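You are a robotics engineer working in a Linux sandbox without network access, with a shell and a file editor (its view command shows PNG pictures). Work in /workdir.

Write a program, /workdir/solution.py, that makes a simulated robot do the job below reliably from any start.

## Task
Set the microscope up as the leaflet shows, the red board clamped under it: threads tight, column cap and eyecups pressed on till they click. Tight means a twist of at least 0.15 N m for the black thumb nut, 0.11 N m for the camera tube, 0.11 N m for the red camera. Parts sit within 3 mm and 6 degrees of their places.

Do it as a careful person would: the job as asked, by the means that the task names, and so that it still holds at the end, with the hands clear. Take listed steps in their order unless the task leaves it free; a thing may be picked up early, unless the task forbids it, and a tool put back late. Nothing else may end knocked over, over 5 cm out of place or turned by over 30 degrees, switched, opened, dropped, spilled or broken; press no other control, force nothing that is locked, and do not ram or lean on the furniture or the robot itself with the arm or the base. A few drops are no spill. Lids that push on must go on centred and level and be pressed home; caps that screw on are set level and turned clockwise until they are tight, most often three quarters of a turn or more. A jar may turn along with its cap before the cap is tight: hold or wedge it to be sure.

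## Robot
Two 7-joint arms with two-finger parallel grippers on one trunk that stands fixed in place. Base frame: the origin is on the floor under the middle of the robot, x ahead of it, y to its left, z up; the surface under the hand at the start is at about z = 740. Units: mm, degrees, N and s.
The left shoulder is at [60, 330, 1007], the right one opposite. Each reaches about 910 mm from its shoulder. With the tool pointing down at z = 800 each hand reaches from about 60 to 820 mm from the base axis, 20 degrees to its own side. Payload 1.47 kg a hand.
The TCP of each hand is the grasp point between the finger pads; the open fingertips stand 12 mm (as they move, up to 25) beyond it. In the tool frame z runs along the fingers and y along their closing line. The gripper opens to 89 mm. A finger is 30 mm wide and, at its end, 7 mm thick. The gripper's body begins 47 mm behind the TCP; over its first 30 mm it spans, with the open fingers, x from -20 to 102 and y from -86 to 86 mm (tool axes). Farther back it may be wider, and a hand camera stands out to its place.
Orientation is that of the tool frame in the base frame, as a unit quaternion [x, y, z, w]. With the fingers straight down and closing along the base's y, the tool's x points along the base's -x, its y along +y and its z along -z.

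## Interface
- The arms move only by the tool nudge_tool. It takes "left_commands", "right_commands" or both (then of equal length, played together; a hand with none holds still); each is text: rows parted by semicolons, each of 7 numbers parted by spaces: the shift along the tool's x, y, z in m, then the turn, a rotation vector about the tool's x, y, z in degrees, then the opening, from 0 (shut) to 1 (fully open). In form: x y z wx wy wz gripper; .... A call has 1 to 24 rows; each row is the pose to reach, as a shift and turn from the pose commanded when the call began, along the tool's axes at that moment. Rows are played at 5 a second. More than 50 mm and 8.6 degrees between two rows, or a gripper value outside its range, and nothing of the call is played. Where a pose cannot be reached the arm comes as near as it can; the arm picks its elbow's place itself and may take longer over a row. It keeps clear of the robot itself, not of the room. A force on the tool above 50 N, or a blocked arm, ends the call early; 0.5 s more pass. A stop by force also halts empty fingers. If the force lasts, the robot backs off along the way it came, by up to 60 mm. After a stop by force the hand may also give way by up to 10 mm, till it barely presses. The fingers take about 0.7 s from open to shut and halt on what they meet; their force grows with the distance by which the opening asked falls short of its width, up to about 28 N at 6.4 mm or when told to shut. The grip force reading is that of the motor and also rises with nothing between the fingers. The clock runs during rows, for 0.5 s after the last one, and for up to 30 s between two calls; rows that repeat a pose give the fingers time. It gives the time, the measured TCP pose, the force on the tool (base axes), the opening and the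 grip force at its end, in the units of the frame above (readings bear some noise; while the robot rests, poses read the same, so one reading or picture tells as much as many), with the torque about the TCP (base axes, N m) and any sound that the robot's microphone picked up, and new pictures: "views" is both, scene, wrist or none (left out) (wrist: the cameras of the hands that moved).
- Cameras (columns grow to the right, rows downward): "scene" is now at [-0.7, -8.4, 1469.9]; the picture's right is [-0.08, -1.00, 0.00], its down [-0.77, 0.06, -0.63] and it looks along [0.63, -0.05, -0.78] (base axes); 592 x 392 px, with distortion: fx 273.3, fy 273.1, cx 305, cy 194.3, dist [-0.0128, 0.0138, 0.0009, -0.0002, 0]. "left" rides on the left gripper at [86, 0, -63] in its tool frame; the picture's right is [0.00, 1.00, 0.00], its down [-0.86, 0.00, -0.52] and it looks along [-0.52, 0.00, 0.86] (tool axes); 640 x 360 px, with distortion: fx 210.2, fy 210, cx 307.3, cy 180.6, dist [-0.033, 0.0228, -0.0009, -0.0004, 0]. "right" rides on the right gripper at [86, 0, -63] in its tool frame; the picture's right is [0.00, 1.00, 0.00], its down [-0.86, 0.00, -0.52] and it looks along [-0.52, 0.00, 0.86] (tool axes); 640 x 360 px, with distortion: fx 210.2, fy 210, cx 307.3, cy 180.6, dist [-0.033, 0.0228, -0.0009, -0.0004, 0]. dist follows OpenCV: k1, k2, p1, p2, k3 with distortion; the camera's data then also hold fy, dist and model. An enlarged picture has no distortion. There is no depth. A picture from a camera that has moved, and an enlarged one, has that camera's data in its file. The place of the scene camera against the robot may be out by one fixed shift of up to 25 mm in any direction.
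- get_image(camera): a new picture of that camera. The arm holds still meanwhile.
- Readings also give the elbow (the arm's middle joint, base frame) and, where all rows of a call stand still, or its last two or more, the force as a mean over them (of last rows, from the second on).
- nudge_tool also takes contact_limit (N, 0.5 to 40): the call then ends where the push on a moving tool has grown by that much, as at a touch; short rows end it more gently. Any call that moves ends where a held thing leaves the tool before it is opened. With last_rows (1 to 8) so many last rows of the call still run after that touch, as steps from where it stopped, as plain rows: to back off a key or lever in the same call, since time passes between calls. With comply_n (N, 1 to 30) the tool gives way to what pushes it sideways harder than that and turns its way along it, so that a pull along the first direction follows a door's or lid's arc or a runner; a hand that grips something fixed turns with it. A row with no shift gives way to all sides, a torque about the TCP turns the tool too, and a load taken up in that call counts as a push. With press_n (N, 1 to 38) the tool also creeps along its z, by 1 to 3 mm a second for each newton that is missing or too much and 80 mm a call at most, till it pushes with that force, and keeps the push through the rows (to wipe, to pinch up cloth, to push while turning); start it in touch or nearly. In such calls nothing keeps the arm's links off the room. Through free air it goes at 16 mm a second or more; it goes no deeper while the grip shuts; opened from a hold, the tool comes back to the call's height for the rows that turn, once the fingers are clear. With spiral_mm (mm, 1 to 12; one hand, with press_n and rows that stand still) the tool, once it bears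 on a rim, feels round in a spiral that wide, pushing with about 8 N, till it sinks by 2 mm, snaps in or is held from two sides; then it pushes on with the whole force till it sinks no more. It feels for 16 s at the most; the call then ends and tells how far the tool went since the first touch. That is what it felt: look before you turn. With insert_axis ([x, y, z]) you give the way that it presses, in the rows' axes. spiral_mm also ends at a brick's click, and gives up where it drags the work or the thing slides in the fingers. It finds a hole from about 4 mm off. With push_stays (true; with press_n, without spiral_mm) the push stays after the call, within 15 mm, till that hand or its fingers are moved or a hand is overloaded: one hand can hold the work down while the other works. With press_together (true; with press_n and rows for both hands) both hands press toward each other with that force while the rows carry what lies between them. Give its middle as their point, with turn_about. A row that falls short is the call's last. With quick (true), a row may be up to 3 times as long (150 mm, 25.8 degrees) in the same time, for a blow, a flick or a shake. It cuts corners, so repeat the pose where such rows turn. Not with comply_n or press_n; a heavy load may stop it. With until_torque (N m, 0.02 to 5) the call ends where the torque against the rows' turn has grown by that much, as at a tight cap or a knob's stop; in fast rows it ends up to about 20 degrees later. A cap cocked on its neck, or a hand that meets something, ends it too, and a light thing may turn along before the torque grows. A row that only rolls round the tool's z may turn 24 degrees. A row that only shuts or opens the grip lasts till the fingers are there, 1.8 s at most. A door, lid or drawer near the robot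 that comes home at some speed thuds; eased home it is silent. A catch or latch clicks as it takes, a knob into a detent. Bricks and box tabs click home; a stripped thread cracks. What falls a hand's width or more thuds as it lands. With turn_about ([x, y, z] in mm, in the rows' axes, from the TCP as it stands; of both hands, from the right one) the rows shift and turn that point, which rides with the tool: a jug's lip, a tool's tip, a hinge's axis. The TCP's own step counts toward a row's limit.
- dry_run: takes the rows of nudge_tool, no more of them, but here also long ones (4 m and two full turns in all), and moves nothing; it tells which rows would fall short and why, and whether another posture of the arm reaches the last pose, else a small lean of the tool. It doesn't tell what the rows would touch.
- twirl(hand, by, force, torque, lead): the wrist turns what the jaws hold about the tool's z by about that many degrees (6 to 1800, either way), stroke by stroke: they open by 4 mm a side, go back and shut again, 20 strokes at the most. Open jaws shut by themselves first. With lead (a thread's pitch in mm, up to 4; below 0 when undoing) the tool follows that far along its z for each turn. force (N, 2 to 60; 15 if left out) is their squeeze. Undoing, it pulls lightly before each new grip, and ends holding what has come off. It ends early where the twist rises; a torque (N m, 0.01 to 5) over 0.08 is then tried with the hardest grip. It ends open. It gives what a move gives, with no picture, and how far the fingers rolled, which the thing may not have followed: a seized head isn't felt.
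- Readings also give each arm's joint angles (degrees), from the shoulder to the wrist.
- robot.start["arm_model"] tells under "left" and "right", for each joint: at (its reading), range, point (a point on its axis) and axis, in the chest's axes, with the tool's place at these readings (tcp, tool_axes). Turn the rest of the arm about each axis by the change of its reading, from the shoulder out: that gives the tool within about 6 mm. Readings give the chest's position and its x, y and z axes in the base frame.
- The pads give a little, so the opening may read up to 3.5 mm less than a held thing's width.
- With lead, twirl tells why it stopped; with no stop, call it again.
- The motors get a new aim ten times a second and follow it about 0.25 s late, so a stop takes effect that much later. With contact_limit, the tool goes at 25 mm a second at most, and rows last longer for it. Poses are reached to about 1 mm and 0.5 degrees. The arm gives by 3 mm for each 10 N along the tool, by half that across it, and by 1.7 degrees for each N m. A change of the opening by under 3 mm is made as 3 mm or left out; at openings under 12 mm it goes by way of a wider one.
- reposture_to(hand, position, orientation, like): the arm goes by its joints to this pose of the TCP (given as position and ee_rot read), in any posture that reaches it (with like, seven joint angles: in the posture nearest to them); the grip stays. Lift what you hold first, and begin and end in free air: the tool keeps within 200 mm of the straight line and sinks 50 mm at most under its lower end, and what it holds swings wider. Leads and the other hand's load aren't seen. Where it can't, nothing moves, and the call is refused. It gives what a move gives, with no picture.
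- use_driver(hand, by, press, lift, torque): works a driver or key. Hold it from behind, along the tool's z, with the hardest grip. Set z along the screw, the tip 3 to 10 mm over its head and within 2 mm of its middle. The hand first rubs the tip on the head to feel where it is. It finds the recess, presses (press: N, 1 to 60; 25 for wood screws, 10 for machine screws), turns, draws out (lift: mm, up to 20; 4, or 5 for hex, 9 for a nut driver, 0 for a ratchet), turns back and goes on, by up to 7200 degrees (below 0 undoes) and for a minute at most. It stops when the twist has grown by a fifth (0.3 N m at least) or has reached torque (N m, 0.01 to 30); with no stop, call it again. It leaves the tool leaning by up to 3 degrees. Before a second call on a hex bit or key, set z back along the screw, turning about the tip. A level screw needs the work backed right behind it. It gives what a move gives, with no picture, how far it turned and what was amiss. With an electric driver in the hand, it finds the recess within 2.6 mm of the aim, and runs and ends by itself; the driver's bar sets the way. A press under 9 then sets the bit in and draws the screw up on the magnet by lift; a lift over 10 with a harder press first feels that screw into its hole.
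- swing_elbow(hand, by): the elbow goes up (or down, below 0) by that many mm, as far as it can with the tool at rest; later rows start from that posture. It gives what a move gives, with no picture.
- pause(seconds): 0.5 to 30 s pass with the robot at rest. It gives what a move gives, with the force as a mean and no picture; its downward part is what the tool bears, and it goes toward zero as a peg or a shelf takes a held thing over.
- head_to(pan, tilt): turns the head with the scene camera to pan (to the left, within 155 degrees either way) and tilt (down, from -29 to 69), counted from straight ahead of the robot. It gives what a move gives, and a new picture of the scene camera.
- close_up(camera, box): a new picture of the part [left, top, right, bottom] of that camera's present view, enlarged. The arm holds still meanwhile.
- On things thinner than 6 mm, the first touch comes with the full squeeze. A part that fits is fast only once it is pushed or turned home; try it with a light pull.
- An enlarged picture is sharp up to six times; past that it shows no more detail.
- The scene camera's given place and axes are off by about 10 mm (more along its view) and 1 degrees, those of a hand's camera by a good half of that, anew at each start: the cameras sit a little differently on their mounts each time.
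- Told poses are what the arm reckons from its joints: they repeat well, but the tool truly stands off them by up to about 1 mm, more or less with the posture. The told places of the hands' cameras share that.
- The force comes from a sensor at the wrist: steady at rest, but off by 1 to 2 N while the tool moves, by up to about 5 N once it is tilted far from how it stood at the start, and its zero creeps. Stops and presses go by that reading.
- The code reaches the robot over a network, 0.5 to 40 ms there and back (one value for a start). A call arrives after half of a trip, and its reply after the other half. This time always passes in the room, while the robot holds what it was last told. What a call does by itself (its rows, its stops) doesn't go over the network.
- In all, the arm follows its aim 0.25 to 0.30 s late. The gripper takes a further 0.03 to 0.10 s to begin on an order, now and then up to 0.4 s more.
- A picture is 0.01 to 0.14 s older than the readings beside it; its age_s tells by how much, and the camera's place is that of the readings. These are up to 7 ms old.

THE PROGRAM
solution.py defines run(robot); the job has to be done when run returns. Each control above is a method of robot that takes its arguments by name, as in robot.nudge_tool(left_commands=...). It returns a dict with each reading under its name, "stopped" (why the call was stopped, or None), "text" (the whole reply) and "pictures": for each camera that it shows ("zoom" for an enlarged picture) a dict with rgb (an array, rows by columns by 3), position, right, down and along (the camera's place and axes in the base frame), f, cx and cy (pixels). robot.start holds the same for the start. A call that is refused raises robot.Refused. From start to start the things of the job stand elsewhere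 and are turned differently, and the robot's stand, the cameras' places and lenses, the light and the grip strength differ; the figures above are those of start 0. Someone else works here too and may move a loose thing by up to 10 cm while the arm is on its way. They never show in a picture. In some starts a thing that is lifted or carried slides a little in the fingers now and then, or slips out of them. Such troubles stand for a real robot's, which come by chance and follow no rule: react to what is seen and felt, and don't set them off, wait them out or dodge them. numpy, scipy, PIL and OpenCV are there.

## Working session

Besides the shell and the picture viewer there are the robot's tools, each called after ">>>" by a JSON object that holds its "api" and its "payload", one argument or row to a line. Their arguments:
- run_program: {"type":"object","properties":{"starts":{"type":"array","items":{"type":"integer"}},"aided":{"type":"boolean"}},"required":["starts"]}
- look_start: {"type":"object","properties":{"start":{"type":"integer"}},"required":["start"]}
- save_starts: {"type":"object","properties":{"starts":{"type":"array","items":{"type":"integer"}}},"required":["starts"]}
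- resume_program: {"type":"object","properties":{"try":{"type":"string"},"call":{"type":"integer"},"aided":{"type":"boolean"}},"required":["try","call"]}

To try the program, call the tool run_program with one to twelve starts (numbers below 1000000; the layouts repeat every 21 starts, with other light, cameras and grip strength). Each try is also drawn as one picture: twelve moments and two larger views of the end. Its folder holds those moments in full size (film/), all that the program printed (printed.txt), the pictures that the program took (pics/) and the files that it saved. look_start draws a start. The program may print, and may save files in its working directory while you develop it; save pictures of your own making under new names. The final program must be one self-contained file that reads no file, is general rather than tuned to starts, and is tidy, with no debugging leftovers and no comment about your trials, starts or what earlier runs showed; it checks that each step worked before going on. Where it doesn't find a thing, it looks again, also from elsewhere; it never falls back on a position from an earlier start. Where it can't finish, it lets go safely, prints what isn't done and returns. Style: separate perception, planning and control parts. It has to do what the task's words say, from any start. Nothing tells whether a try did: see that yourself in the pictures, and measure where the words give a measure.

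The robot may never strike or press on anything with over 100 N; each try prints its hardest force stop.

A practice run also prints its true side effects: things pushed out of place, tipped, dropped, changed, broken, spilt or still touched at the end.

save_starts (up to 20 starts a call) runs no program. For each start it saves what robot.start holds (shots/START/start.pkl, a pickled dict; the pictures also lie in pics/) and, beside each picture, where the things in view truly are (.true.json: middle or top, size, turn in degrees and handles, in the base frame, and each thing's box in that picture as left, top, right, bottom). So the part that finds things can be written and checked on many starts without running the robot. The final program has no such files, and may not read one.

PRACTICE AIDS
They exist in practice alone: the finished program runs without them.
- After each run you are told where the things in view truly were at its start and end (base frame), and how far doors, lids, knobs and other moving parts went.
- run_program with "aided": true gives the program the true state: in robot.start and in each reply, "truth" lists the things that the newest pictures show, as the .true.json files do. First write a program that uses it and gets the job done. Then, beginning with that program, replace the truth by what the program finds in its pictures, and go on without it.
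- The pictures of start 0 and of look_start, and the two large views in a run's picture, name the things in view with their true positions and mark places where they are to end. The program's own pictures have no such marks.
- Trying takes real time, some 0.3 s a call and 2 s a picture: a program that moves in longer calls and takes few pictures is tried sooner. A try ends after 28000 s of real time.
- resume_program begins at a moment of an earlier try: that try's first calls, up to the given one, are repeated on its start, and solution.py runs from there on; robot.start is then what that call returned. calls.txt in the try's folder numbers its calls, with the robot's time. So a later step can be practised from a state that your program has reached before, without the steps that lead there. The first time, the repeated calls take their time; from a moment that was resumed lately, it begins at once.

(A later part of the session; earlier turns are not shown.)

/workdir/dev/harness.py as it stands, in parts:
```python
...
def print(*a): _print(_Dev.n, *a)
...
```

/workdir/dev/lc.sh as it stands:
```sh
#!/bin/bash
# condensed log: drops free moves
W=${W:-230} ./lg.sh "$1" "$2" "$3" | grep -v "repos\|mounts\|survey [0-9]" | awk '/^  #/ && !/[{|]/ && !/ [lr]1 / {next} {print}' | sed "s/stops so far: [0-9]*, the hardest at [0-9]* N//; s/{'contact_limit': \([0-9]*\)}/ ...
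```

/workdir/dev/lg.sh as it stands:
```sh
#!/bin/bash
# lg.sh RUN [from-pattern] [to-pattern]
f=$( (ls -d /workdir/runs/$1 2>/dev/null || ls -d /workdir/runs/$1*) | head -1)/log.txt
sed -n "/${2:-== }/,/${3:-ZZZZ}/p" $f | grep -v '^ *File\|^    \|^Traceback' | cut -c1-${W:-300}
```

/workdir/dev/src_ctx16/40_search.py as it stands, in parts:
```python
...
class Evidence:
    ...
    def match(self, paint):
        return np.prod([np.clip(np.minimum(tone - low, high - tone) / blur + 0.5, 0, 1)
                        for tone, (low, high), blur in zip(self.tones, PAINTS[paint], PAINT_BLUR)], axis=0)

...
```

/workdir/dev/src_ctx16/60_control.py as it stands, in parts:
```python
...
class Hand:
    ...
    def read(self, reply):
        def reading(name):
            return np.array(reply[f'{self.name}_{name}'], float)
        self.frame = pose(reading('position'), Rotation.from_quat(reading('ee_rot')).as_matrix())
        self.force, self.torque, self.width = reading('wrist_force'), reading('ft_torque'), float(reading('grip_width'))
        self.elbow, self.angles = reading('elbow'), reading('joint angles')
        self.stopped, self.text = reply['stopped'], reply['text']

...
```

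>>> {"api": "run_program", "payload": {
  "starts": [69,74,75,76,77,78,79,80,81,82,84,85]
}}

```text
start 69: the program ran to its end; ended at 2318 s after 1171 calls; force stops 0; side effects: none; picture: runs/033_start69/film.png
truly, at the start (base frame, mm): blue board holder middle [645.0, -261.0, 757.0], turned -92.0 degrees; red logic board middle [526.0, -242.0, 755.0], turned -87.0 degrees; toe clamp middle [531.0, -321.0, 757.0], turned -87.0 degrees; toe clamp middle [534.0, -388.0, 757.0], turned -87.0 degrees; height sleeve middle [705.0, 124.0, 795.0], turned -29.0 degrees; focus arm middle [733.0, 351.0, 776.0], turned -152.0 degrees; zoom body middle [460.0, 64.0, 794.0], turned -73.0 degrees; binocular head middle [553.0, 186.0, 791.0], turned -92.0 degrees; eyepiece middle [490.0, 324.0, 764.0], turned -8.0 degrees; eyepiece middle [438.0, 312.0, 764.0], turned 139.0 degrees; spot lamp middle [778.0, -176.0, 787.0], turned 89.0 degrees; spot lamp middle [810.0, -8.0, 787.0], turned 74.0 degrees; black thumb nut middle [467.0, -148.0, 746.0], turned -95.0 degrees; black thumb nut middle [525.0, -468.0, 752.0], turned -103.0 degrees; column cap middle [673.0, -373.0, 748.0], turned 82.0 degrees; rubber eyecup middle [491.0, -71.0, 747.0], turned -46.0 degrees
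truly, at the end (base frame, mm): blue board holder middle [602.0, -39.0, 777.0], turned -90.0 degrees; red logic board middle [603.0, -39.0, 776.0], turned -91.0 degrees; toe clamp middle [602.0, 4.0, 780.0], turned 88.0 degrees; toe clamp middle [602.0, -84.0, 780.0], turned -93.0 degrees; height sleeve middle [699.0, -40.0, 825.0], turned -90.0 degrees; focus arm middle [645.0, -40.0, 909.0], turned -90.0 degrees; zoom body middle [609.0, -39.0, 915.0], turned -91.0 degrees; binocular head middle [588.0, -39.0, 993.0], turned -92.0 degrees; eyepiece middle [550.0, -6.0, 1033.0], turned -22.0 degrees; eyepiece middle [547.0, -68.0, 1033.0], turned -79.0 degrees; spot lamp middle [602.0, -123.0, 807.0], turned 90.0 degrees; spot lamp middle [602.0, 44.0, 807.0], turned -90.0 degrees; black thumb nut middle [602.0, 5.0, 791.0], turned -5.0 degrees; black thumb nut middle [602.0, -83.0, 791.0], turned 91.0 degrees; column cap middle [699.0, -40.0, 953.0], turned 0.0 degrees; rubber eyecup middle [537.0, -6.0, 1055.0], turned 129.0 degrees
239 right nut: it is not found, or no hand can take it
290 right nut: it is not where it was
328 right nut: it is not found, or no hand can take it
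516 right nut: turned with 0.19 N m
570 left nut: turned with 0.23 N m
924 tube: turned with 0.19 N m
996 camera: turned with 0.20 N m
1008 left lamp: it slipped out of the fingers
1080 left lamp: it does not go in
1157 The microscope is set up.
1171 calls 1171 placed 19 real 2950s

start 74: the program ran to its end; ended at 1818 s after 934 calls; force stops 0; side effects: none; picture: runs/033_start74/film.png
truly, at the start (base frame, mm): blue board holder middle [763.0, -206.0, 757.0], turned -103.0 degrees; red logic board middle [552.0, -145.0, 755.0], turned -90.0 degrees; toe clamp middle [552.0, -225.0, 757.0], turned -90.0 degrees; toe clamp middle [552.0, -292.0, 757.0], turned -90.0 degrees; height sleeve middle [890.0, 215.0, 795.0], turned 94.0 degrees; focus arm middle [782.0, 400.0, 775.0], turned -135.0 degrees; zoom body middle [496.0, 443.0, 794.0], turned 165.0 degrees; binocular head middle [524.0, 320.0, 791.0], turned 171.0 degrees; eyepiece middle [503.0, 181.0, 764.0], turned -21.0 degrees; eyepiece middle [461.0, 102.0, 764.0], turned -6.0 degrees; spot lamp middle [603.0, -433.0, 787.0], turned 157.0 degrees; spot lamp middle [838.0, 34.0, 787.0], turned -178.0 degrees; black thumb nut middle [433.0, -237.0, 746.0], turned -130.0 degrees; black thumb nut middle [437.0, -21.0, 746.0], turned -96.0 degrees; column cap middle [482.0, -167.0, 754.0], turned -2.0 degrees; rubber eyecup middle [645.0, -256.0, 747.0], turned 18.0 degrees
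truly, at the end (base frame, mm): blue board holder middle [602.0, 60.0, 777.0], turned -90.0 degrees; red logic board middle [602.0, 60.0, 776.0], turned -90.0 degrees; toe clamp middle [602.0, 104.0, 780.0], turned -91.0 degrees; toe clamp middle [602.0, 17.0, 780.0], turned 89.0 degrees; height sleeve middle [699.0, 60.0, 825.0], turned 90.0 degrees; focus arm middle [645.0, 60.0, 909.0], turned -90.0 degrees; zoom body middle [609.0, 60.0, 915.0], turned -90.0 degrees; binocular head middle [588.0, 60.0, 993.0], turned -91.0 degrees; eyepiece middle [549.0, 92.0, 1033.0], turned 130.0 degrees; eyepiece middle [548.0, 30.0, 1033.0], turned 135.0 degrees; spot lamp middle [602.0, -24.0, 807.0], turned 90.0 degrees; spot lamp middle [602.0, 144.0, 807.0], turned -90.0 degrees; black thumb nut middle [602.0, 16.0, 791.0], turned 5.0 degrees; black thumb nut middle [602.0, 104.0, 791.0], turned -56.0 degrees; column cap middle [699.0, 60.0, 953.0], turned 90.0 degrees; rubber eyecup middle [535.0, 30.0, 1055.0], turned 74.0 degrees
375 right nut: turned with 0.24 N m
426 left nut: turned with 0.26 N m
806 tube: turned with 0.18 N m
874 camera: turned with 0.18 N m
920 The microscope is set up.
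934 calls 934 placed 19 real 2374s

start 75: the program ran to its end; ended at 1795 s after 950 calls; force stops 0; side effects: none; picture: runs/033_start75/film.png
truly, at the start (base frame, mm): blue board holder middle [662.0, -189.0, 757.0], turned -76.0 degrees; red logic board middle [555.0, -181.0, 755.0], turned -87.0 degrees; toe clamp middle [559.0, -261.0, 757.0], turned -87.0 degrees; toe clamp middle [562.0, -328.0, 757.0], turned -87.0 degrees; height sleeve middle [846.0, 168.0, 795.0], turned -171.0 degrees; focus arm middle [713.0, 530.0, 779.0], turned -152.0 degrees; zoom body middle [829.0, 62.0, 794.0], turned 169.0 degrees; binocular head middle [685.0, 306.0, 785.0], turned -19.0 degrees; eyepiece middle [513.0, 427.0, 764.0], turned 126.0 degrees; eyepiece middle [486.0, 73.0, 764.0], turned -67.0 degrees; spot lamp middle [795.0, -173.0, 787.0], turned 119.0 degrees; spot lamp middle [662.0, -468.0, 787.0], turned -159.0 degrees; black thumb nut middle [744.0, -217.0, 746.0], turned -90.0 degrees; black thumb nut middle [456.0, 137.0, 746.0], turned -18.0 degrees; column cap middle [489.0, -428.0, 753.0], turned -66.0 degrees; rubber eyecup middle [450.0, -43.0, 747.0], turned 91.0 degrees
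truly, at the end (base frame, mm): blue board holder middle [602.0, 60.0, 777.0], turned -90.0 degrees; red logic board middle [602.0, 60.0, 776.0], turned -90.0 degrees; toe clamp middle [603.0, 103.0, 780.0], turned -91.0 degrees; toe clamp middle [601.0, 17.0, 780.0], turned 92.0 degrees; height sleeve middle [699.0, 60.0, 825.0], turned 180.0 degrees; focus arm middle [645.0, 60.0, 909.0], turned -90.0 degrees; zoom body middle [609.0, 60.0, 915.0], turned -90.0 degrees; binocular head middle [587.0, 60.0, 993.0], turned -91.0 degrees; eyepiece middle [549.0, 92.0, 1033.0], turned -113.0 degrees; eyepiece middle [547.0, 30.0, 1033.0], turned 76.0 degrees; spot lamp middle [602.0, 144.0, 807.0], turned -90.0 degrees; spot lamp middle [602.0, -23.0, 807.0], turned 90.0 degrees; black thumb nut middle [602.0, 16.0, 791.0], turned -118.0 degrees; black thumb nut middle [602.0, 104.0, 791.0], turned -134.0 degrees; column cap middle [699.0, 60.0, 953.0], turned 90.0 degrees; rubber eyecup middle [536.0, 92.0, 1055.0], turned -90.0 degrees
83 left clamp: the fingers did not get hold of it
413 right nut: turned with 0.23 N m
465 left nut: turned with 0.23 N m
811 tube: turned with 0.17 N m
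890 camera: turned with 0.17 N m
936 The microscope is set up.
950 calls 950 placed 19 real 2314s

start 76: the program ran to its end; ended at 1823 s after 930 calls; force stops 0; side effects: none; picture: runs/033_start76/film.png
truly, at the start (base frame, mm): blue board holder middle [641.0, -151.0, 757.0], turned -89.0 degrees; red logic board middle [544.0, -178.0, 755.0], turned -93.0 degrees; toe clamp middle [541.0, -258.0, 757.0], turned -93.0 degrees; toe clamp middle [538.0, -324.0, 757.0], turned -93.0 degrees; height sleeve middle [894.0, 216.0, 795.0], turned -171.0 degrees; focus arm middle [701.0, 485.0, 780.0], turned -76.0 degrees; zoom body middle [666.0, 340.0, 794.0], turned 174.0 degrees; binocular head middle [462.0, 84.0, 785.0], turned 100.0 degrees; eyepiece middle [494.0, 481.0, 764.0], turned 106.0 degrees; eyepiece middle [437.0, 485.0, 764.0], turned -10.0 degrees; spot lamp middle [738.0, -179.0, 787.0], turned 118.0 degrees; spot lamp middle [659.0, -393.0, 787.0], turned 158.0 degrees; black thumb nut middle [427.0, -324.0, 750.0], turned -27.0 degrees; black thumb nut middle [811.0, -44.0, 746.0], turned -78.0 degrees; column cap middle [507.0, -429.0, 752.0], turned 72.0 degrees; rubber eyecup middle [774.0, -266.0, 747.0], turned 87.0 degrees
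truly, at the end (base frame, mm): blue board holder middle [602.0, 61.0, 777.0], turned -90.0 degrees; red logic board middle [602.0, 60.0, 776.0], turned -91.0 degrees; toe clamp middle [602.0, 104.0, 780.0], turned 89.0 degrees; toe clamp middle [602.0, 18.0, 780.0], turned 90.0 degrees; height sleeve middle [699.0, 61.0, 825.0], turned 180.0 degrees; focus arm middle [645.0, 61.0, 909.0], turned -90.0 degrees; zoom body middle [609.0, 61.0, 915.0], turned -91.0 degrees; binocular head middle [588.0, 61.0, 993.0], turned -92.0 degrees; eyepiece middle [547.0, 32.0, 1033.0], turned 128.0 degrees; eyepiece middle [550.0, 94.0, 1033.0], turned 40.0 degrees; spot lamp middle [602.0, 144.0, 807.0], turned -90.0 degrees; spot lamp middle [602.0, -23.0, 807.0], turned 90.0 degrees; black thumb nut middle [602.0, 17.0, 791.0], turned -21.0 degrees; black thumb nut middle [602.0, 105.0, 791.0], turned -63.0 degrees; column cap middle [699.0, 60.0, 953.0], turned 0.0 degrees; rubber eyecup middle [537.0, 94.0, 1055.0], turned -147.0 degrees
395 right nut: turned with 0.25 N m
426 left nut: turned with 0.23 N m
782 tube: turned with 0.18 N m
854 camera: turned with 0.21 N m
916 The microscope is set up.
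930 calls 930 placed 19 real 2401s

start 77: the program ran to its end; ended at 1784 s after 942 calls; force stops 0; side effects: none; picture: runs/033_start77/film.png
truly, at the start (base frame, mm): blue board holder middle [652.0, -165.0, 757.0], turned -90.0 degrees; red logic board middle [568.0, -163.0, 755.0], turned -94.0 degrees; toe clamp middle [563.0, -243.0, 757.0], turned -94.0 degrees; toe clamp middle [558.0, -310.0, 757.0], turned -94.0 degrees; height sleeve middle [836.0, 111.0, 795.0], turned -14.0 degrees; focus arm middle [710.0, 370.0, 770.0], turned 129.0 degrees; zoom body middle [857.0, 256.0, 794.0], turned 126.0 degrees; binocular head middle [446.0, 109.0, 785.0], turned -9.0 degrees; eyepiece middle [469.0, 454.0, 764.0], turned 46.0 degrees; eyepiece middle [641.0, 253.0, 764.0], turned -152.0 degrees; spot lamp middle [806.0, -91.0, 787.0], turned -124.0 degrees; spot lamp middle [734.0, -229.0, 787.0], turned 94.0 degrees; black thumb nut middle [492.0, -28.0, 746.0], turned -95.0 degrees; black thumb nut middle [784.0, -278.0, 746.0], turned 13.0 degrees; column cap middle [745.0, -131.0, 748.0], turned -27.0 degrees; rubber eyecup middle [461.0, -278.0, 753.0], turned 52.0 degrees
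truly, at the end (base frame, mm): blue board holder middle [602.0, 60.0, 777.0], turned -90.0 degrees; red logic board middle [602.0, 60.0, 776.0], turned -90.0 degrees; toe clamp middle [602.0, 105.0, 780.0], turned -91.0 degrees; toe clamp middle [602.0, 17.0, 780.0], turned 89.0 degrees; height sleeve middle [699.0, 60.0, 825.0], turned 0.0 degrees; focus arm middle [645.0, 60.0, 909.0], turned -90.0 degrees; zoom body middle [609.0, 61.0, 915.0], turned -91.0 degrees; binocular head middle [588.0, 61.0, 993.0], turned -92.0 degrees; eyepiece middle [549.0, 93.0, 1033.0], turned 129.0 degrees; eyepiece middle [548.0, 31.0, 1033.0], turned 180.0 degrees; spot lamp middle [602.0, 144.0, 807.0], turned -90.0 degrees; spot lamp middle [602.0, -24.0, 807.0], turned 90.0 degrees; black thumb nut middle [602.0, 104.0, 791.0], turned -82.0 degrees; black thumb nut middle [602.0, 16.0, 791.0], turned 103.0 degrees; column cap middle [699.0, 60.0, 953.0], turned 0.0 degrees; rubber eyecup middle [537.0, 94.0, 1055.0], turned -94.0 degrees
378 right nut: turned with 0.23 N m
430 left nut: turned with 0.23 N m
811 tube: turned with 0.17 N m
881 camera: turned with 0.20 N m
928 The microscope is set up.
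942 calls 942 placed 19 real 2289s

start 78: the program ran to its end; ended at 2074 s after 1067 calls; force stops 0; side effects: none; picture: runs/033_start78/film.png
truly, at the start (base frame, mm): blue board holder middle [667.0, -243.0, 757.0], turned -84.0 degrees; red logic board middle [535.0, -244.0, 755.0], turned -80.0 degrees; toe clamp middle [548.0, -323.0, 757.0], turned -80.0 degrees; toe clamp middle [560.0, -389.0, 757.0], turned -80.0 degrees; height sleeve middle [884.0, 8.0, 795.0], turned 139.0 degrees; focus arm middle [721.0, 386.0, 776.0], turned 40.0 degrees; zoom body middle [743.0, 166.0, 794.0], turned -174.0 degrees; binocular head middle [449.0, 240.0, 785.0], turned 153.0 degrees; eyepiece middle [855.0, 242.0, 764.0], turned -45.0 degrees; eyepiece middle [498.0, 422.0, 764.0], turned -118.0 degrees; spot lamp middle [771.0, -340.0, 787.0], turned 173.0 degrees; spot lamp middle [779.0, -259.0, 787.0], turned -51.0 degrees; black thumb nut middle [474.0, 69.0, 746.0], turned -68.0 degrees; black thumb nut middle [511.0, -559.0, 746.0], turned -20.0 degrees; column cap middle [721.0, -437.0, 748.0], turned -63.0 degrees; rubber eyecup middle [436.0, -54.0, 747.0], turned 107.0 degrees
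truly, at the end (base frame, mm): blue board holder middle [602.0, -40.0, 777.0], turned -90.0 degrees; red logic board middle [602.0, -40.0, 776.0], turned -90.0 degrees; toe clamp middle [602.0, 4.0, 780.0], turned 89.0 degrees; toe clamp middle [602.0, -84.0, 780.0], turned -91.0 degrees; height sleeve middle [699.0, -40.0, 825.0], turned 90.0 degrees; focus arm middle [645.0, -40.0, 909.0], turned -90.0 degrees; zoom body middle [610.0, -39.0, 915.0], turned -91.0 degrees; binocular head middle [588.0, -39.0, 993.0], turned -92.0 degrees; eyepiece middle [548.0, -69.0, 1033.0], turned 164.0 degrees; eyepiece middle [550.0, -7.0, 1033.0], turned -82.0 degrees; spot lamp middle [602.0, 44.0, 807.0], turned -90.0 degrees; spot lamp middle [602.0, -124.0, 807.0], turned 90.0 degrees; black thumb nut middle [602.0, 4.0, 791.0], turned -91.0 degrees; black thumb nut middle [602.0, -84.0, 791.0], turned 57.0 degrees; column cap middle [699.0, -40.0, 953.0], turned 0.0 degrees; rubber eyecup middle [535.0, -69.0, 1055.0], turned 142.0 degrees
375 right nut: turned with 0.24 N m
412 left nut: turned with 0.23 N m
615 head: no grasp holds up to a close look
859 tube: turned with 0.17 N m
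930 camera: turned with 0.19 N m
974 left lamp: it does not go in
1053 The microscope is set up.
1067 calls 1067 placed 19 real 2694s

start 79: the program ran to its end; ended at 1748 s after 915 calls; force stops 0; side effects: none; picture: runs/033_start79/film.png
truly, at the start (base frame, mm): blue board holder middle [788.0, -361.0, 757.0], turned -168.0 degrees; red logic board middle [552.0, -345.0, 755.0], turned -90.0 degrees; toe clamp middle [552.0, -425.0, 757.0], turned -90.0 degrees; toe clamp middle [552.0, -492.0, 757.0], turned -90.0 degrees; height sleeve middle [478.0, -119.0, 795.0], turned -14.0 degrees; focus arm middle [829.0, 211.0, 774.0], turned -94.0 degrees; zoom body middle [701.0, 38.0, 794.0], turned -113.0 degrees; binocular head middle [475.0, 56.0, 791.0], turned 171.0 degrees; eyepiece middle [548.0, 321.0, 764.0], turned -42.0 degrees; eyepiece middle [495.0, 197.0, 764.0], turned -145.0 degrees; spot lamp middle [804.0, -442.0, 787.0], turned 163.0 degrees; spot lamp middle [662.0, -570.0, 787.0], turned -53.0 degrees; black thumb nut middle [439.0, -346.0, 747.0], turned 135.0 degrees; black thumb nut middle [439.0, -624.0, 746.0], turned 179.0 degrees; column cap middle [436.0, -454.0, 752.0], turned -84.0 degrees; rubber eyecup middle [792.0, -267.0, 747.0], turned 7.0 degrees
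truly, at the end (base frame, mm): blue board holder middle [602.0, -140.0, 777.0], turned -90.0 degrees; red logic board middle [602.0, -140.0, 776.0], turned -91.0 degrees; toe clamp middle [602.0, -97.0, 780.0], turned -92.0 degrees; toe clamp middle [601.0, -183.0, 780.0], turned -90.0 degrees; height sleeve middle [699.0, -140.0, 825.0], turned -179.0 degrees; focus arm middle [645.0, -139.0, 909.0], turned -90.0 degrees; zoom body middle [609.0, -140.0, 915.0], turned -90.0 degrees; binocular head middle [588.0, -140.0, 993.0], turned -91.0 degrees; eyepiece middle [549.0, -108.0, 1033.0], turned -7.0 degrees; eyepiece middle [548.0, -170.0, 1033.0], turned -104.0 degrees; spot lamp middle [602.0, -57.0, 807.0], turned -90.0 degrees; spot lamp middle [602.0, -223.0, 807.0], turned 89.0 degrees; black thumb nut middle [602.0, -96.0, 791.0], turned 9.0 degrees; black thumb nut middle [602.0, -184.0, 791.0], turned -114.0 degrees; column cap middle [699.0, -140.0, 953.0], turned 180.0 degrees; rubber eyecup middle [536.0, -108.0, 1055.0], turned 178.0 degrees
416 right nut: turned with 0.24 N m
457 left nut: turned with 0.24 N m
786 tube: turned with 0.18 N m
854 camera: turned with 0.17 N m
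901 The microscope is set up.
915 calls 915 placed 19 real 2355s

start 80: the program ran to its end; ended at 1914 s after 956 calls; force stops 0; side effects: none; picture: runs/033_start80/film.png
truly, at the start (base frame, mm): blue board holder middle [683.0, -212.0, 757.0], turned -41.0 degrees; red logic board middle [552.0, -145.0, 755.0], turned -90.0 degrees; toe clamp middle [552.0, -225.0, 757.0], turned -90.0 degrees; toe clamp middle [552.0, -292.0, 757.0], turned -90.0 degrees; height sleeve middle [839.0, 275.0, 795.0], turned -102.0 degrees; focus arm middle [762.0, 496.0, 770.0], turned 133.0 degrees; zoom body middle [668.0, 247.0, 794.0], turned -108.0 degrees; binocular head middle [452.0, 407.0, 785.0], turned 6.0 degrees; eyepiece middle [775.0, 320.0, 764.0], turned 175.0 degrees; eyepiece middle [596.0, 531.0, 764.0], turned -83.0 degrees; spot lamp middle [792.0, 12.0, 787.0], turned -148.0 degrees; spot lamp middle [799.0, -238.0, 787.0], turned -48.0 degrees; black thumb nut middle [500.0, 75.0, 746.0], turned 95.0 degrees; black thumb nut middle [596.0, -110.0, 747.0], turned -74.0 degrees; column cap middle [794.0, -375.0, 748.0], turned -62.0 degrees; rubber eyecup middle [462.0, -191.0, 753.0], turned 77.0 degrees
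truly, at the end (base frame, mm): blue board holder middle [602.0, 60.0, 777.0], turned 90.0 degrees; red logic board middle [603.0, 60.0, 776.0], turned -91.0 degrees; toe clamp middle [602.0, 104.0, 780.0], turned -90.0 degrees; toe clamp middle [602.0, 17.0, 780.0], turned 89.0 degrees; height sleeve middle [699.0, 61.0, 825.0], turned -90.0 degrees; focus arm middle [645.0, 60.0, 909.0], turned -90.0 degrees; zoom body middle [609.0, 61.0, 915.0], turned -91.0 degrees; binocular head middle [588.0, 62.0, 993.0], turned -92.0 degrees; eyepiece middle [547.0, 32.0, 1033.0], turned 16.0 degrees; eyepiece middle [550.0, 94.0, 1033.0], turned -155.0 degrees; spot lamp middle [602.0, 144.0, 807.0], turned -90.0 degrees; spot lamp middle [602.0, -24.0, 807.0], turned 90.0 degrees; black thumb nut middle [602.0, 104.0, 791.0], turned 146.0 degrees; black thumb nut middle [602.0, 16.0, 791.0], turned -114.0 degrees; column cap middle [699.0, 60.0, 953.0], turned -90.0 degrees; rubber eyecup middle [537.0, 95.0, 1055.0], turned 37.0 degrees
364 right nut: turned with 0.23 N m
383 left nut: it has slid too far in the fingers
473 left nut: turned with 0.23 N m
828 tube: turned with 0.18 N m
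895 camera: turned with 0.17 N m
942 The microscope is set up.
956 calls 956 placed 19 real 2471s

start 81: the program ran to its end; ended at 1853 s after 954 calls; force stops 0; side effects: ms tube on the floor; picture: runs/033_start81/film.png
truly, at the start (base frame, mm): blue board holder middle [656.0, -198.0, 757.0], turned -87.0 degrees; red logic board middle [551.0, -161.0, 755.0], turned -96.0 degrees; toe clamp middle [542.0, -240.0, 757.0], turned -96.0 degrees; toe clamp middle [535.0, -307.0, 757.0], turned -96.0 degrees; height sleeve middle [919.0, 167.0, 795.0], turned -149.0 degrees; focus arm middle [703.0, 452.0, 780.0], turned -90.0 degrees; zoom body middle [706.0, 337.0, 794.0], turned 15.0 degrees; binocular head middle [547.0, 322.0, 791.0], turned 11.0 degrees; eyepiece middle [487.0, 48.0, 764.0], turned 74.0 degrees; eyepiece middle [482.0, 436.0, 764.0], turned -99.0 degrees; spot lamp middle [808.0, -21.0, 787.0], turned -115.0 degrees; spot lamp middle [819.0, -300.0, 787.0], turned 24.0 degrees; black thumb nut middle [492.0, 123.0, 746.0], turned 79.0 degrees; black thumb nut middle [733.0, -167.0, 746.0], turned -179.0 degrees; column cap middle [474.0, -486.0, 748.0], turned 55.0 degrees; rubber eyecup middle [460.0, -166.0, 753.0], turned -121.0 degrees
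truly, at the end (base frame, mm): blue board holder middle [602.0, 60.0, 777.0], turned -90.0 degrees; red logic board middle [603.0, 60.0, 776.0], turned -91.0 degrees; toe clamp middle [603.0, 104.0, 780.0], turned -90.0 degrees; toe clamp middle [602.0, 16.0, 780.0], turned 88.0 degrees; height sleeve middle [699.0, 60.0, 825.0], turned 89.0 degrees; focus arm middle [645.0, 60.0, 909.0], turned -90.0 degrees; zoom body middle [610.0, 60.0, 915.0], turned -90.0 degrees; binocular head middle [588.0, 60.0, 993.0], turned -90.0 degrees; eyepiece middle [549.0, 29.0, 1033.0], turned -96.0 degrees; eyepiece middle [549.0, 91.0, 1033.0], turned -73.0 degrees; spot lamp middle [462.0, 145.0, 787.0], turned -120.0 degrees; spot lamp middle [819.0, -300.0, 787.0], turned 24.0 degrees; black thumb nut middle [602.0, 104.0, 791.0], turned 5.0 degrees; black thumb nut middle [602.0, 16.0, 791.0], turned 161.0 degrees; column cap middle [699.0, 60.0, 953.0], turned -180.0 degrees; rubber eyecup middle [536.0, 29.0, 1055.0], turned 91.0 degrees
358 right nut: turned with 0.24 N m
410 left nut: turned with 0.24 N m
726 tube: it slipped out of the fingers
760 tube: it is not found, or no hand can take it
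791 tube: it is not where it was
826 tube: it is not where it was
860 tube: it is not found, or no hand can take it
888 tube: it is not found, or no hand can take it
919 tube: it is not where it was
954 tube: it is not found, or no hand can take it
954 Stopped: it is not found, or no hand can take it.
954 Not done: tube; camera; left lamp; right lamp
954 calls 954 placed 15 real 2081s

start 82: the program ran to its end; ended at 1812 s after 948 calls; force stops 0; side effects: none; picture: runs/033_start82/film.png
truly, at the start (base frame, mm): blue board holder middle [699.0, -293.0, 757.0], turned -180.0 degrees; red logic board middle [547.0, -284.0, 755.0], turned -91.0 degrees; toe clamp middle [546.0, -364.0, 757.0], turned -91.0 degrees; toe clamp middle [545.0, -431.0, 757.0], turned -91.0 degrees; height sleeve middle [450.0, 287.0, 795.0], turned -61.0 degrees; focus arm middle [798.0, 322.0, 771.0], turned 51.0 degrees; zoom body middle [703.0, 180.0, 794.0], turned -63.0 degrees; binocular head middle [449.0, 49.0, 785.0], turned -88.0 degrees; eyepiece middle [606.0, 454.0, 764.0], turned 10.0 degrees; eyepiece middle [513.0, 366.0, 764.0], turned 147.0 degrees; spot lamp middle [815.0, -140.0, 787.0], turned 36.0 degrees; spot lamp middle [764.0, -367.0, 787.0], turned 140.0 degrees; black thumb nut middle [416.0, -100.0, 746.0], turned 3.0 degrees; black thumb nut middle [589.0, -391.0, 749.0], turned 163.0 degrees; column cap middle [693.0, -423.0, 748.0], turned 67.0 degrees; rubber eyecup middle [488.0, -92.0, 747.0], turned 48.0 degrees
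truly, at the end (base frame, mm): blue board holder middle [602.0, -40.0, 777.0], turned -90.0 degrees; red logic board middle [603.0, -40.0, 776.0], turned -91.0 degrees; toe clamp middle [602.0, 5.0, 780.0], turned 87.0 degrees; toe clamp middle [602.0, -83.0, 780.0], turned 88.0 degrees; height sleeve middle [699.0, -40.0, 825.0], turned 90.0 degrees; focus arm middle [645.0, -40.0, 909.0], turned -90.0 degrees; zoom body middle [609.0, -40.0, 915.0], turned -91.0 degrees; binocular head middle [588.0, -39.0, 993.0], turned -92.0 degrees; eyepiece middle [550.0, -7.0, 1034.0], turned 85.0 degrees; eyepiece middle [547.0, -69.0, 1033.0], turned 129.0 degrees; spot lamp middle [602.0, 44.0, 807.0], turned -90.0 degrees; spot lamp middle [602.0, -123.0, 807.0], turned 90.0 degrees; black thumb nut middle [602.0, 4.0, 791.0], turned -63.0 degrees; black thumb nut middle [602.0, -84.0, 791.0], turned -59.0 degrees; column cap middle [699.0, -40.0, 953.0], turned 90.0 degrees; rubber eyecup middle [537.0, -6.0, 1055.0], turned -115.0 degrees
125 left nut: the fingers did not get hold of it
421 right nut: turned with 0.20 N m
465 left nut: turned with 0.20 N m
807 tube: turned with 0.17 N m
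885 camera: turned with 0.17 N m
934 The microscope is set up.
948 calls 948 placed 19 real 2382s

start 84: the program ran to its end; ended at 1988 s after 1002 calls; force stops 0; side effects: none; picture: runs/033_start84/film.png
truly, at the start (base frame, mm): blue board holder middle [656.0, -306.0, 757.0], turned -91.0 degrees; red logic board middle [552.0, -295.0, 755.0], turned -90.0 degrees; toe clamp middle [552.0, -375.0, 757.0], turned -90.0 degrees; toe clamp middle [552.0, -442.0, 757.0], turned -90.0 degrees; height sleeve middle [465.0, 262.0, 795.0], turned 3.0 degrees; focus arm middle [771.0, 369.0, 774.0], turned 81.0 degrees; zoom body middle [820.0, 143.0, 794.0], turned -128.0 degrees; binocular head middle [458.0, 147.0, 785.0], turned 8.0 degrees; eyepiece middle [463.0, 372.0, 764.0], turned 115.0 degrees; eyepiece middle [453.0, -24.0, 764.0], turned 3.0 degrees; spot lamp middle [700.0, -414.0, 787.0], turned -12.0 degrees; spot lamp middle [781.0, -247.0, 787.0], turned -15.0 degrees; black thumb nut middle [814.0, -65.0, 746.0], turned -76.0 degrees; black thumb nut middle [498.0, -590.0, 746.0], turned 148.0 degrees; column cap middle [426.0, -233.0, 748.0], turned -29.0 degrees; rubber eyecup middle [578.0, -616.0, 747.0], turned 32.0 degrees
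truly, at the end (base frame, mm): blue board holder middle [602.0, -90.0, 777.0], turned -91.0 degrees; red logic board middle [602.0, -91.0, 776.0], turned -91.0 degrees; toe clamp middle [602.0, -47.0, 780.0], turned -91.0 degrees; toe clamp middle [601.0, -134.0, 780.0], turned -91.0 degrees; height sleeve middle [699.0, -90.0, 825.0], turned -90.0 degrees; focus arm middle [645.0, -90.0, 909.0], turned -90.0 degrees; zoom body middle [609.0, -90.0, 915.0], turned -91.0 degrees; binocular head middle [587.0, -90.0, 993.0], turned -91.0 degrees; eyepiece middle [549.0, -58.0, 1033.0], turned 129.0 degrees; eyepiece middle [547.0, -120.0, 1033.0], turned -51.0 degrees; spot lamp middle [602.0, -174.0, 807.0], turned 90.0 degrees; spot lamp middle [602.0, -7.0, 807.0], turned -90.0 degrees; black thumb nut middle [602.0, -46.0, 791.0], turned -86.0 degrees; black thumb nut middle [601.0, -134.0, 791.0], turned -103.0 degrees; column cap middle [699.0, -90.0, 953.0], turned 180.0 degrees; rubber eyecup middle [534.0, -119.0, 1055.0], turned 139.0 degrees
404 right nut: turned with 0.25 N m
437 left nut: turned with 0.28 N m
772 tube: the fingers did not get hold of it
869 tube: turned with 0.18 N m
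939 camera: turned with 0.18 N m
988 The microscope is set up.
1002 calls 1002 placed 19 real 2562s

start 85: the program ran to its end; ended at 1805 s after 938 calls; force stops 0; side effects: none; picture: runs/033_start85/film.png
truly, at the start (base frame, mm): blue board holder middle [643.0, -396.0, 757.0], turned 98.0 degrees; red logic board middle [542.0, -253.0, 755.0], turned -91.0 degrees; toe clamp middle [541.0, -333.0, 757.0], turned -91.0 degrees; toe clamp middle [540.0, -400.0, 757.0], turned -91.0 degrees; height sleeve middle [895.0, 180.0, 795.0], turned 159.0 degrees; focus arm middle [706.0, 392.0, 777.0], turned 71.0 degrees; zoom body middle [694.0, 234.0, 794.0], turned 2.0 degrees; binocular head middle [472.0, 65.0, 785.0], turned 0.0 degrees; eyepiece middle [480.0, 453.0, 764.0], turned 7.0 degrees; eyepiece middle [649.0, 147.0, 764.0], turned -34.0 degrees; spot lamp middle [683.0, -535.0, 787.0], turned 14.0 degrees; spot lamp middle [725.0, -294.0, 787.0], turned -32.0 degrees; black thumb nut middle [453.0, -28.0, 746.0], turned -55.0 degrees; black thumb nut middle [631.0, -209.0, 746.0], turned 43.0 degrees; column cap middle [501.0, -113.0, 748.0], turned -153.0 degrees; rubber eyecup middle [467.0, -256.0, 753.0], turned 91.0 degrees
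truly, at the end (base frame, mm): blue board holder middle [602.0, -40.0, 777.0], turned 90.0 degrees; red logic board middle [602.0, -40.0, 776.0], turned -90.0 degrees; toe clamp middle [603.0, 4.0, 780.0], turned 90.0 degrees; toe clamp middle [601.0, -83.0, 780.0], turned -91.0 degrees; height sleeve middle [699.0, -40.0, 825.0], turned -90.0 degrees; focus arm middle [645.0, -40.0, 909.0], turned -90.0 degrees; zoom body middle [609.0, -39.0, 915.0], turned -91.0 degrees; binocular head middle [588.0, -39.0, 993.0], turned -92.0 degrees; eyepiece middle [549.0, -6.0, 1033.0], turned 101.0 degrees; eyepiece middle [547.0, -68.0, 1033.0], turned 15.0 degrees; spot lamp middle [602.0, -123.0, 807.0], turned 90.0 degrees; spot lamp middle [602.0, 44.0, 807.0], turned -90.0 degrees; black thumb nut middle [602.0, 4.0, 791.0], turned -88.0 degrees; black thumb nut middle [602.0, -84.0, 791.0], turned -170.0 degrees; column cap middle [699.0, -40.0, 953.0], turned 90.0 degrees; rubber eyecup middle [537.0, -6.0, 1055.0], turned 49.0 degrees
409 right nut: turned with 0.24 N m
450 left nut: turned with 0.24 N m
808 tube: turned with 0.18 N m
879 camera: turned with 0.21 N m
924 The microscope is set up.
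938 calls 938 placed 19 real 2267s
```

```bash
cd /workdir/dev; W=170 ./lc.sh 033_start69 "== right nut" "== left nut" | grep -v "nut None" | head -30; echo ------; W=190 ./lc.sh 033_start81 "== tube" | head -32
```

```text
== right nut  call 233  real 663s
 refit nut True (523.2 -464.6 746.5) tilt 0.0 d (-2.4 3.4 0.0) a0.0 q(0.60 0.36 0.44 0.26 0.49) s56
 !! TROUBLE it is not found, or no hand can take it
 stand True base (602.0 -38.7 738.8 0.1 0.0 0.1) q(0.56) s66
 plan 2.5s nut left w24 g7/0.9 (713,317,746 l7 r120 o38)>(602,-83,782 l8 r219 o31)
 plan 1.9s arm left w52 g42/2.3 (752,304,745 l32 r217 o66)>(629,-250,740 l42 r125 o66)
 refit arm True (733.5 350.7 776.5) tilt 8.7 d (1.6 -2.0 -1.1) a1.3 q(0.62 0.26 0.59) s77
 refit arm True (732.8 352.2 776.6) tilt 8.2 d (-0.8 1.4 0.2) a0.6 q(0.47 0.40 0.41 0.49 0.40 0.41 0.41 0.41 0.47) s78
  #275 t597 l1 p(736.1 289.0 834.0) F(-0.3 0.4 -0.3) T(-0.05 -0.05 -0.04) w66.0 g0  
  #276 t601 l13 p(752.5 301.6 803.2) F(-0.3 0.2 -0.3) T(-0.02 -0.07 -0.03) w66.0 g0 c6 
  #277 t602 l1 p(751.8 301.2 804.2) F(-0.8 -0.7 3.8) T(0.10 0.14 0.04) w52.1 g28  
  #278 t605 l9 p(752.5 301.6 842.6) F(-0.5 -0.1 -5.0) T(-0.12 -0.13 -0.03) w52.1 g28 c18 
 held True (-1.7 0.1 0.9 0.4 -0.7 0.1) q(0.22 0.20 0.14 0.15 0.16 0.52 0.52 0.52 0.52) s79
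  #283 t619 l6 p(629.2 -239.4 812.4) F(-0.4 -0.5 -4.5) T(0.15 0.09 0.05) w52.1 g28 c8 
  #284 t623 l16 p(629.3 -239.8 798.4) F(-0.3 0.2 -1.9) T(0.09 0.12 0.03) w52.1 g28 c5 row16 TOUCH
 lower left -1.6
  #285 t624 l1 p(630.4 -239.7 798.2) F(-0.3 -0.6 0.3) T(0.11 -0.03 0.03) w65.7 g0  
 plan 3.1s nut left w24 g7/0.9 (713,317,746 l7 r120 o38)>(602,-83,782 l8 r219 o31)
 refit nut False (713.9 317.7 752.5) tilt 0.0 d (0.0 0.0 0.0) a0.0 q(0.04 0.09 0.01 0.00 0.23 0.07 0.27 0.00 0.30) s80
 !! TROUBLE it is not where it was
  #291 t644 l1 p(705.8 328.9 917.3) F(-0.5 -0.2 -0.1) T(0.04 -0.08 0.00) w88.8 g0  
  #292 t646 l6 p(702.7 334.6 967.5) F(-0.2 0.2 -0.1) T(0.00 -0.04 -0.01) w88.8 g0 c15 
 stand True base (601.3 -39.2 740.5 0.0 0.3 0.0) q(0.45) s92
 refit nut True (523.2 -464.6 746.5) tilt 0.0 d (-3.6 3.7 0.0) a0.0 q(0.60 0.37 0.43 0.26 0.54) s105
 !! TROUBLE it is not found, or no hand can take it
 stand True base (602.3 -38.8 738.5 0.1 0.1 -0.0) q(0.47) s117
 plan 11.6s nut right w24 g42/7.0 (525,-467,749 l26 r243 o38)>(440,-125,748 l7 r83 o38)
 refit nut True (524.8 -468.6 752.5) tilt 0.0 d (-0.3 4.5 0.5) a68.4 q(0.37 0.20 0.23 0.19 0.14 0.40 0.67 0.47 0.66) s130
 plan 7.2s nut right w24 g0/5.0 (524,-468,745 l0 r236 o38)>(440,-125,740 l0 r118 o38)
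 refit nut True (524.8 -467.8 752.5) tilt 0.0 d (0.1 0.7 0.0) a0.0 q(0.70 0.72) s131
------
== tube  call 697  real 1747s
 plan 3.6s tube right w29 g42/4.0 (707,-159,754 l47 r241 o43)>(465,0,740 l42 r73 o43)
 refit tube True (690.2 -150.1 754.4) tilt 90.0 d (1.1 -0.6 -0.0) a0.1 q(0.60 0.59) s153
 refit tube True (690.4 -149.9 754.4) tilt 90.0 d (0.2 0.2 0.0) a0.3 q(0.59 0.63) s154
  #705 t1362 r12 p(677.9 -142.9 771.4) F(-0.7 -0.7 0.4) T(0.10 0.06 0.11) w43.0 g0 c6 
  #706 t1363 r1 p(677.9 -142.8 771.4) F(-0.5 -0.6 0.6) T(0.11 0.07 0.10) w28.7 g28  
  #707 t1365 r9 p(677.8 -142.9 811.2) F(-0.9 -0.6 -0.2) T(0.09 0.04 0.11) w28.7 g29 c18 
 held True (-1.1 -0.0 0.2 0.0 -0.3 -0.0) q(0.76) s155
  #712 t1376 r6 p(447.7 4.5 787.2) F(-0.8 -1.0 -0.6) T(0.11 0.01 0.12) w28.7 g28 c8 
  #713 t1379 r16 p(448.1 4.5 774.3) F(-1.3 -0.5 0.5) T(0.07 -0.02 0.09) w28.7 g28 c5 row15 TOUCH
 lower left -0.2
  #714 t1380 r1 p(448.1 4.5 774.3) F(-1.0 -0.5 0.6) T(0.08 0.03 0.09) w43.0 g0  
 plan 1.2s tube left w29 g7/0.3 (465,0,740 l7 r189 o43)>(616,59,1010 l8 r207 o36)
 refit tube True (464.5 -0.6 760.8) tilt 0.0 d (-0.5 -0.6 0.0) a0.0 q(0.54 0.47) s156
 refit tube True (464.4 -0.3 760.8) tilt 0.0 d (-0.1 0.3 0.0) a0.0 q(0.58 0.57) s157
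  #722 t1394 l1 p(459.5 3.0 806.8) F(0.3 0.0 -0.2) T(0.00 0.04 0.01) w42.3 g0  
  #723 t1397 l12 p(462.8 0.6 771.8) F(0.2 0.0 -0.1) T(0.00 0.02 0.01) w42.3 g0 c6 
  #724 t1398 l1 p(462.8 0.5 772.0) F(0.2 0.0 0.1) T(-0.01 0.03 0.01) w30.1 g28  
  #725 t1400 l9 p(462.9 0.4 811.9) F(0.0 -0.2 -0.6) T(0.02 0.01 0.02) w30.1 g28 c18 
  #726 t1403 l24 p(462.7 0.7 969.2) F(0.3 -0.1 -0.5) T(0.01 0.04 0.01) w0.0 g20  heard: thud | row6 the held thing left the tool; the commanded pose is now the
 !! TROUBLE it slipped out of the fingers
  #727 t1404 l1 p(463.0 0.8 969.7) F(0.2 0.2 0.0) T(-0.03 0.04 0.01) w10.1 g0  heard: thud, thud, thud
  #728 t1406 l6 p(456.4 4.5 1018.7) F(0.2 0.1 -0.5) T(-0.02 0.03 0.00) w10.1 g0 c15 
 stand True base (602.4 60.4 739.3 0.2 0.1 -0.0) q(0.55) s167
 !! TROUBLE it is not found, or no hand can take it
 stand True base (601.6 59.9 740.2 0.1 0.4 0.1) q(0.52) s189
 plan 2.6s tube right w29 g49/4.3 (385,-462,754 l39 r225 o43)>(465,0,740 l49 r76 o43)
 refit tube False (385.8 -482.8 754.4) tilt 90.0 d (0.0 0.0 0.0) a0.0 q(0.08 0.05 0.06 0.09 0.04 0.06 0.31 0.22 0.30) s202
 !! TROUBLE it is not where it was
  #792 t1534 r1 p(385.7 -584.8 879.5) F(-0.9 -0.8 0.4) T(0.04 -0.04 -0.07) w88.9 g0  
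  #793 t1536 r6 p(385.9 -617.2 917.5) F(-0.7 -0.8 0.2) T(0.06 -0.01 -0.06) w88.9 g0 c15 
 stand True base (601.9 60.0 739.9 0.0 0.4 -0.1) q(0.51) s214
```

```bash
cd /workdir/dev; export OMP_NUM_THREADS=1 OPENBLAS_NUM_THREADS=1; cat > /tmp/a3.py <<'E'
import re,glob,numpy as np
for run in sorted(glob.glob('/workdir/runs/0[0-3]*')):
    try: L=open(run+'/log.txt').read().split('\n')
    except: continue
    kind=None; last=None; tl=0
    for i,l in enumerate(L):
        m=re.match(r' refit (\w+) True',l)
        if m: kind=m[1]
        m=re.match(r'  #(\d+) t(\d+) nudge [lr](\d+) p\(([^)]*)\)',l)
        if m:
            p=np.array(m[4].split(),float)
            if "'contact_limit': 18" in l and 'left the tool' not in l: tl=int(m[2])-2
            if 'left the tool' in l and 'TROUBLE it slipped' in ''.join(L[i+1:i+3]):
                row=re.search(r'stopped in row (\d+)',l); row=int(row[1]) if row else 0
                nxt=None
                for k in L[i:]:
                    q=re.match(r' refit %s True \(([^)]*)\) tilt ([\d.]+)'%kind,k)
                    if q: nxt=np.array(q[1].split(),float); tilt=float(q[2]); break
                s=last+(p-last)*row/int(m[3])
                print(run[-11:],'%-8s'%kind,'row %d/%s'%(row,m[3]),'from',last.round().astype(int),'stop',p.round().astype(int),'->',None if nxt is None else (nxt[:2].round().astype(int),int(tilt),int(np.linalg.norm((nxt-p)[:2]))))
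            last=p
E
python3 /tmp/a3.py
```

```text
/017_start8 eyepiece row 11/17 from [493  56 831] stop [ 472   46 1102] -> (array([476, -20]), 180, 66)
/017_start8 tube     row 10/24 from [ 465 -113  812] stop [ 471 -118  956] -> (array([ 538, -168]), 54, 82)
/018_start0 zoom     row 8/19 from [807 151 893] stop [ 736  110 1028] -> (array([688, 187]), 81, 91)
/018_start8 board    row 8/12 from [ 564 -238  815] stop [ 558 -106  902] -> (array([ 567, -140]), 0, 35)
/020_start0 nut      row 19/24 from [ 498 -590  811] stop [ 525 -388  922] -> (array([ 522, -413]), 0, 24)
/020_start0 nut      row 8/19 from [ 522 -413  817] stop [ 532 -337  926] -> (array([ 527, -372]), 0, 35)
/020_start0 zoom     row 8/19 from [807 151 892] stop [ 724  101 1034] -> (array([696, 222]), 81, 125)
/020_start0 zoom     row 12/24 from [653 228 831] stop [602 168 956] -> (array([480, 291]), 81, 173)
020_start10 holder   row 5/16 from [ 655 -274  807] stop [ 649 -262  915] -> (array([ 654, -285]), 0, 23)
020_start10 sleeve   row 4/15 from [755 153 889] stop [754 152 985] -> (array([764, 151]), 0, 9)
020_start10 zoom     row 4/14 from [684 149 894] stop [683 149 984] -> (array([719,  56]), 81, 99)
/020_start6 nut      row 9/24 from [ 524 -468  816] stop [ 530 -394  926] -> (array([ 527, -420]), 0, 25)
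/024_start0 head     row 1/1 from [ 435 -192  895] stop [ 435 -191  868] -> (array([ 492, -206]), 33, 58)
024_start12 eyepiece row 5/24 from [514 428 831] stop [513 420 946] -> (array([548, 384]), 90, 50)
024_start13 nut      row 6/22 from [466 -50 810] stop [479 -43 918] -> (array([522, -71]), 180, 51)
024_start16 tube     row 23/24 from [ 473 -186  812] stop [ 451 -199  923] -> (array([ 413, -132]), 90, 77)
/024_start8 lamp     row 6/8 from [ 785 -234  786] stop [ 785 -233  814] -> (array([ 794, -230]), 0, 10)
/024_start8 tube     row 4/24 from [ 633 -539  809] stop [ 634 -538  899] -> (array([ 639, -581]), 90, 43)
/024_start8 head     row 8/15 from [799 155 828] stop [740 176 938] -> (array([780, 415]), 105, 242)
/024_start8 zoom     row 9/9 from [685 174 854] stop [685 174 894] -> (array([673, 108]), 70, 66)
/025_start0 tube     row 4/6 from [ 795 -362  809] stop [ 795 -362  914] -> (array([ 777, -403]), 90, 44)
025_start10 tube     row 8/8 from [ 812 -247  769] stop [ 812 -246  809] -> (array([ 796, -254]), 90, 17)
025_start12 arm      row 1/7 from [464 -59 923] stop [466 -62 930] -> None
/025_start6 arm      row 4/4 from [765 306 843] stop [728 357 884] -> (array([734, 352]), 9, 8)
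027_start17 board    row 6/24 from [ 618 -354  806] stop [ 555 -274  839] -> (array([ 589, -322]), 9, 59)
027_start18 cap      row 4/12 from [ 473 -486  807] stop [ 494 -468  814] -> (array([ 479, -475]), 0, 16)
027_start18 cap      row 1/6 from [ 665 -330  816] stop [ 665 -330  815] -> (array([ 591, -302]), 0, 79)
027_start18 board    row 12/12 from [ 671 -382  805] stop [ 493 -494  806] -> (array([ 502, -458]), 0, 37)
028_start29 zoom     row 7/18 from [ 589  112 1011] stop [559  96 997] -> (array([603, 120]), 79, 50)
028_start29 eyepiece row 15/24 from [447 279 831] stop [473 147 986] -> (array([782, 290]), 90, 340)
028_start29 eyepiece row 19/22 from [789 288 808] stop [534 314 817] -> (array([541, 302]), 90, 14)
028_start40 eyepiece row 19/24 from [606 455 830] stop [ 530  186 1043] -> (array([512, 366]), 0, 180)
028_start40 camera   row 5/24 from [ 631 -519  816] stop [ 627 -435  878] -> (array([ 618, -480]), 0, 46)
028_start40 camera   row 8/8 from [ 618 -482  777] stop [ 618 -482  816] -> (array([ 612, -474]), 0, 10)
029_start43 holder   row 4/16 from [ 641 -386  807] stop [ 598 -303  832] -> (array([ 622, -366]), 0, 67)
029_start43 eyepiece row 5/22 from [479 454 831] stop [483 353 910] -> (array([418, 394]), 90, 76)
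029_start43 tube     row 6/16 from [ 665 -256  815] stop [ 660 -232  947] -> (array([ 666, -254]), 0, 23)
029_start46 tube     row 8/8 from [ 491 -227  772] stop [ 490 -227  812] -> (array([ 462, -226]), 90, 28)
029_start46 camera   row 5/19 from [ 679 -387  816] stop [ 648 -360  917] -> (array([ 677, -320]), 90, 49)
029_start46 camera   row 3/10 from [ 488 -218  990] stop [ 467 -208  957] -> None
029_start47 sleeve   row 6/6 from [879 318 883] stop [801 216 990] -> (array([812, 282]), 90, 66)
029_start47 zoom     row 4/24 from [716 329 891] stop [655 300 942] -> None
029_start48 tube     row 12/12 from [ 786 -314  813] stop [ 664 -473  813] -> (array([ 672, -494]), 90, 22)
029_start48 tube     row 10/16 from [ 639 -251  812] stop [ 626 -140 1029] -> (array([ 628, -275]), 90, 134)
029_start48 camera   row 7/23 from [ 770 -540  817] stop [ 724 -398  916] -> (array([ 742, -442]), 0, 47)
029_start51 zoom     row 12/17 from [854 118 882] stop [762 229 920] -> (array([661, 248]), 81, 102)
031_start46 tube     row 10/10 from [ 618 -677  814] stop [ 566 -492  915] -> (array([ 786, -529]), 90, 222)
031_start46 eyepiece row 22/22 from [ 502 -110 1113] stop [530 368 855] -> (array([ 496, -144]), 0, 512)
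031_start60 arm      row 9/9 from [746 453 800] stop [746 453 840] -> (array([708, 458]), 0, 38)
032_start46 holder   row 6/9 from [ 811 -171  787] stop [ 811 -171  812] -> (array([ 810, -121]), 0, 50)
032_start46 eyepiece row 8/8 from [531 368 792] stop [531 368 831] -> (array([524, 320]), 90, 47)
032_start46 eyepiece row 24/24 from [ 492 -143  831] stop [ 454 -160 1021] -> (array([ 512, -214]), 90, 79)
032_start64 camera   row 4/24 from [ 500 -590  822] stop [ 514 -501  883] -> (array([ 507, -551]), 0, 50)
032_start69 arm      row 3/3 from [ 629 -284  839] stop [ 626 -279  831] -> None
032_start69 nut      row 7/8 from [ 525 -467  776] stop [ 525 -467  806] -> None
032_start71 zoom     row 18/18 from [869  23 894] stop [604 110 994] -> (array([518, 156]), 80, 97)
033_start69 lamp     row 6/8 from [458 397 791] stop [457 398 818] -> (array([470, 404]), 0, 14)
033_start81 tube     row 6/24 from [463   0 812] stop [463   1 969] -> None
```

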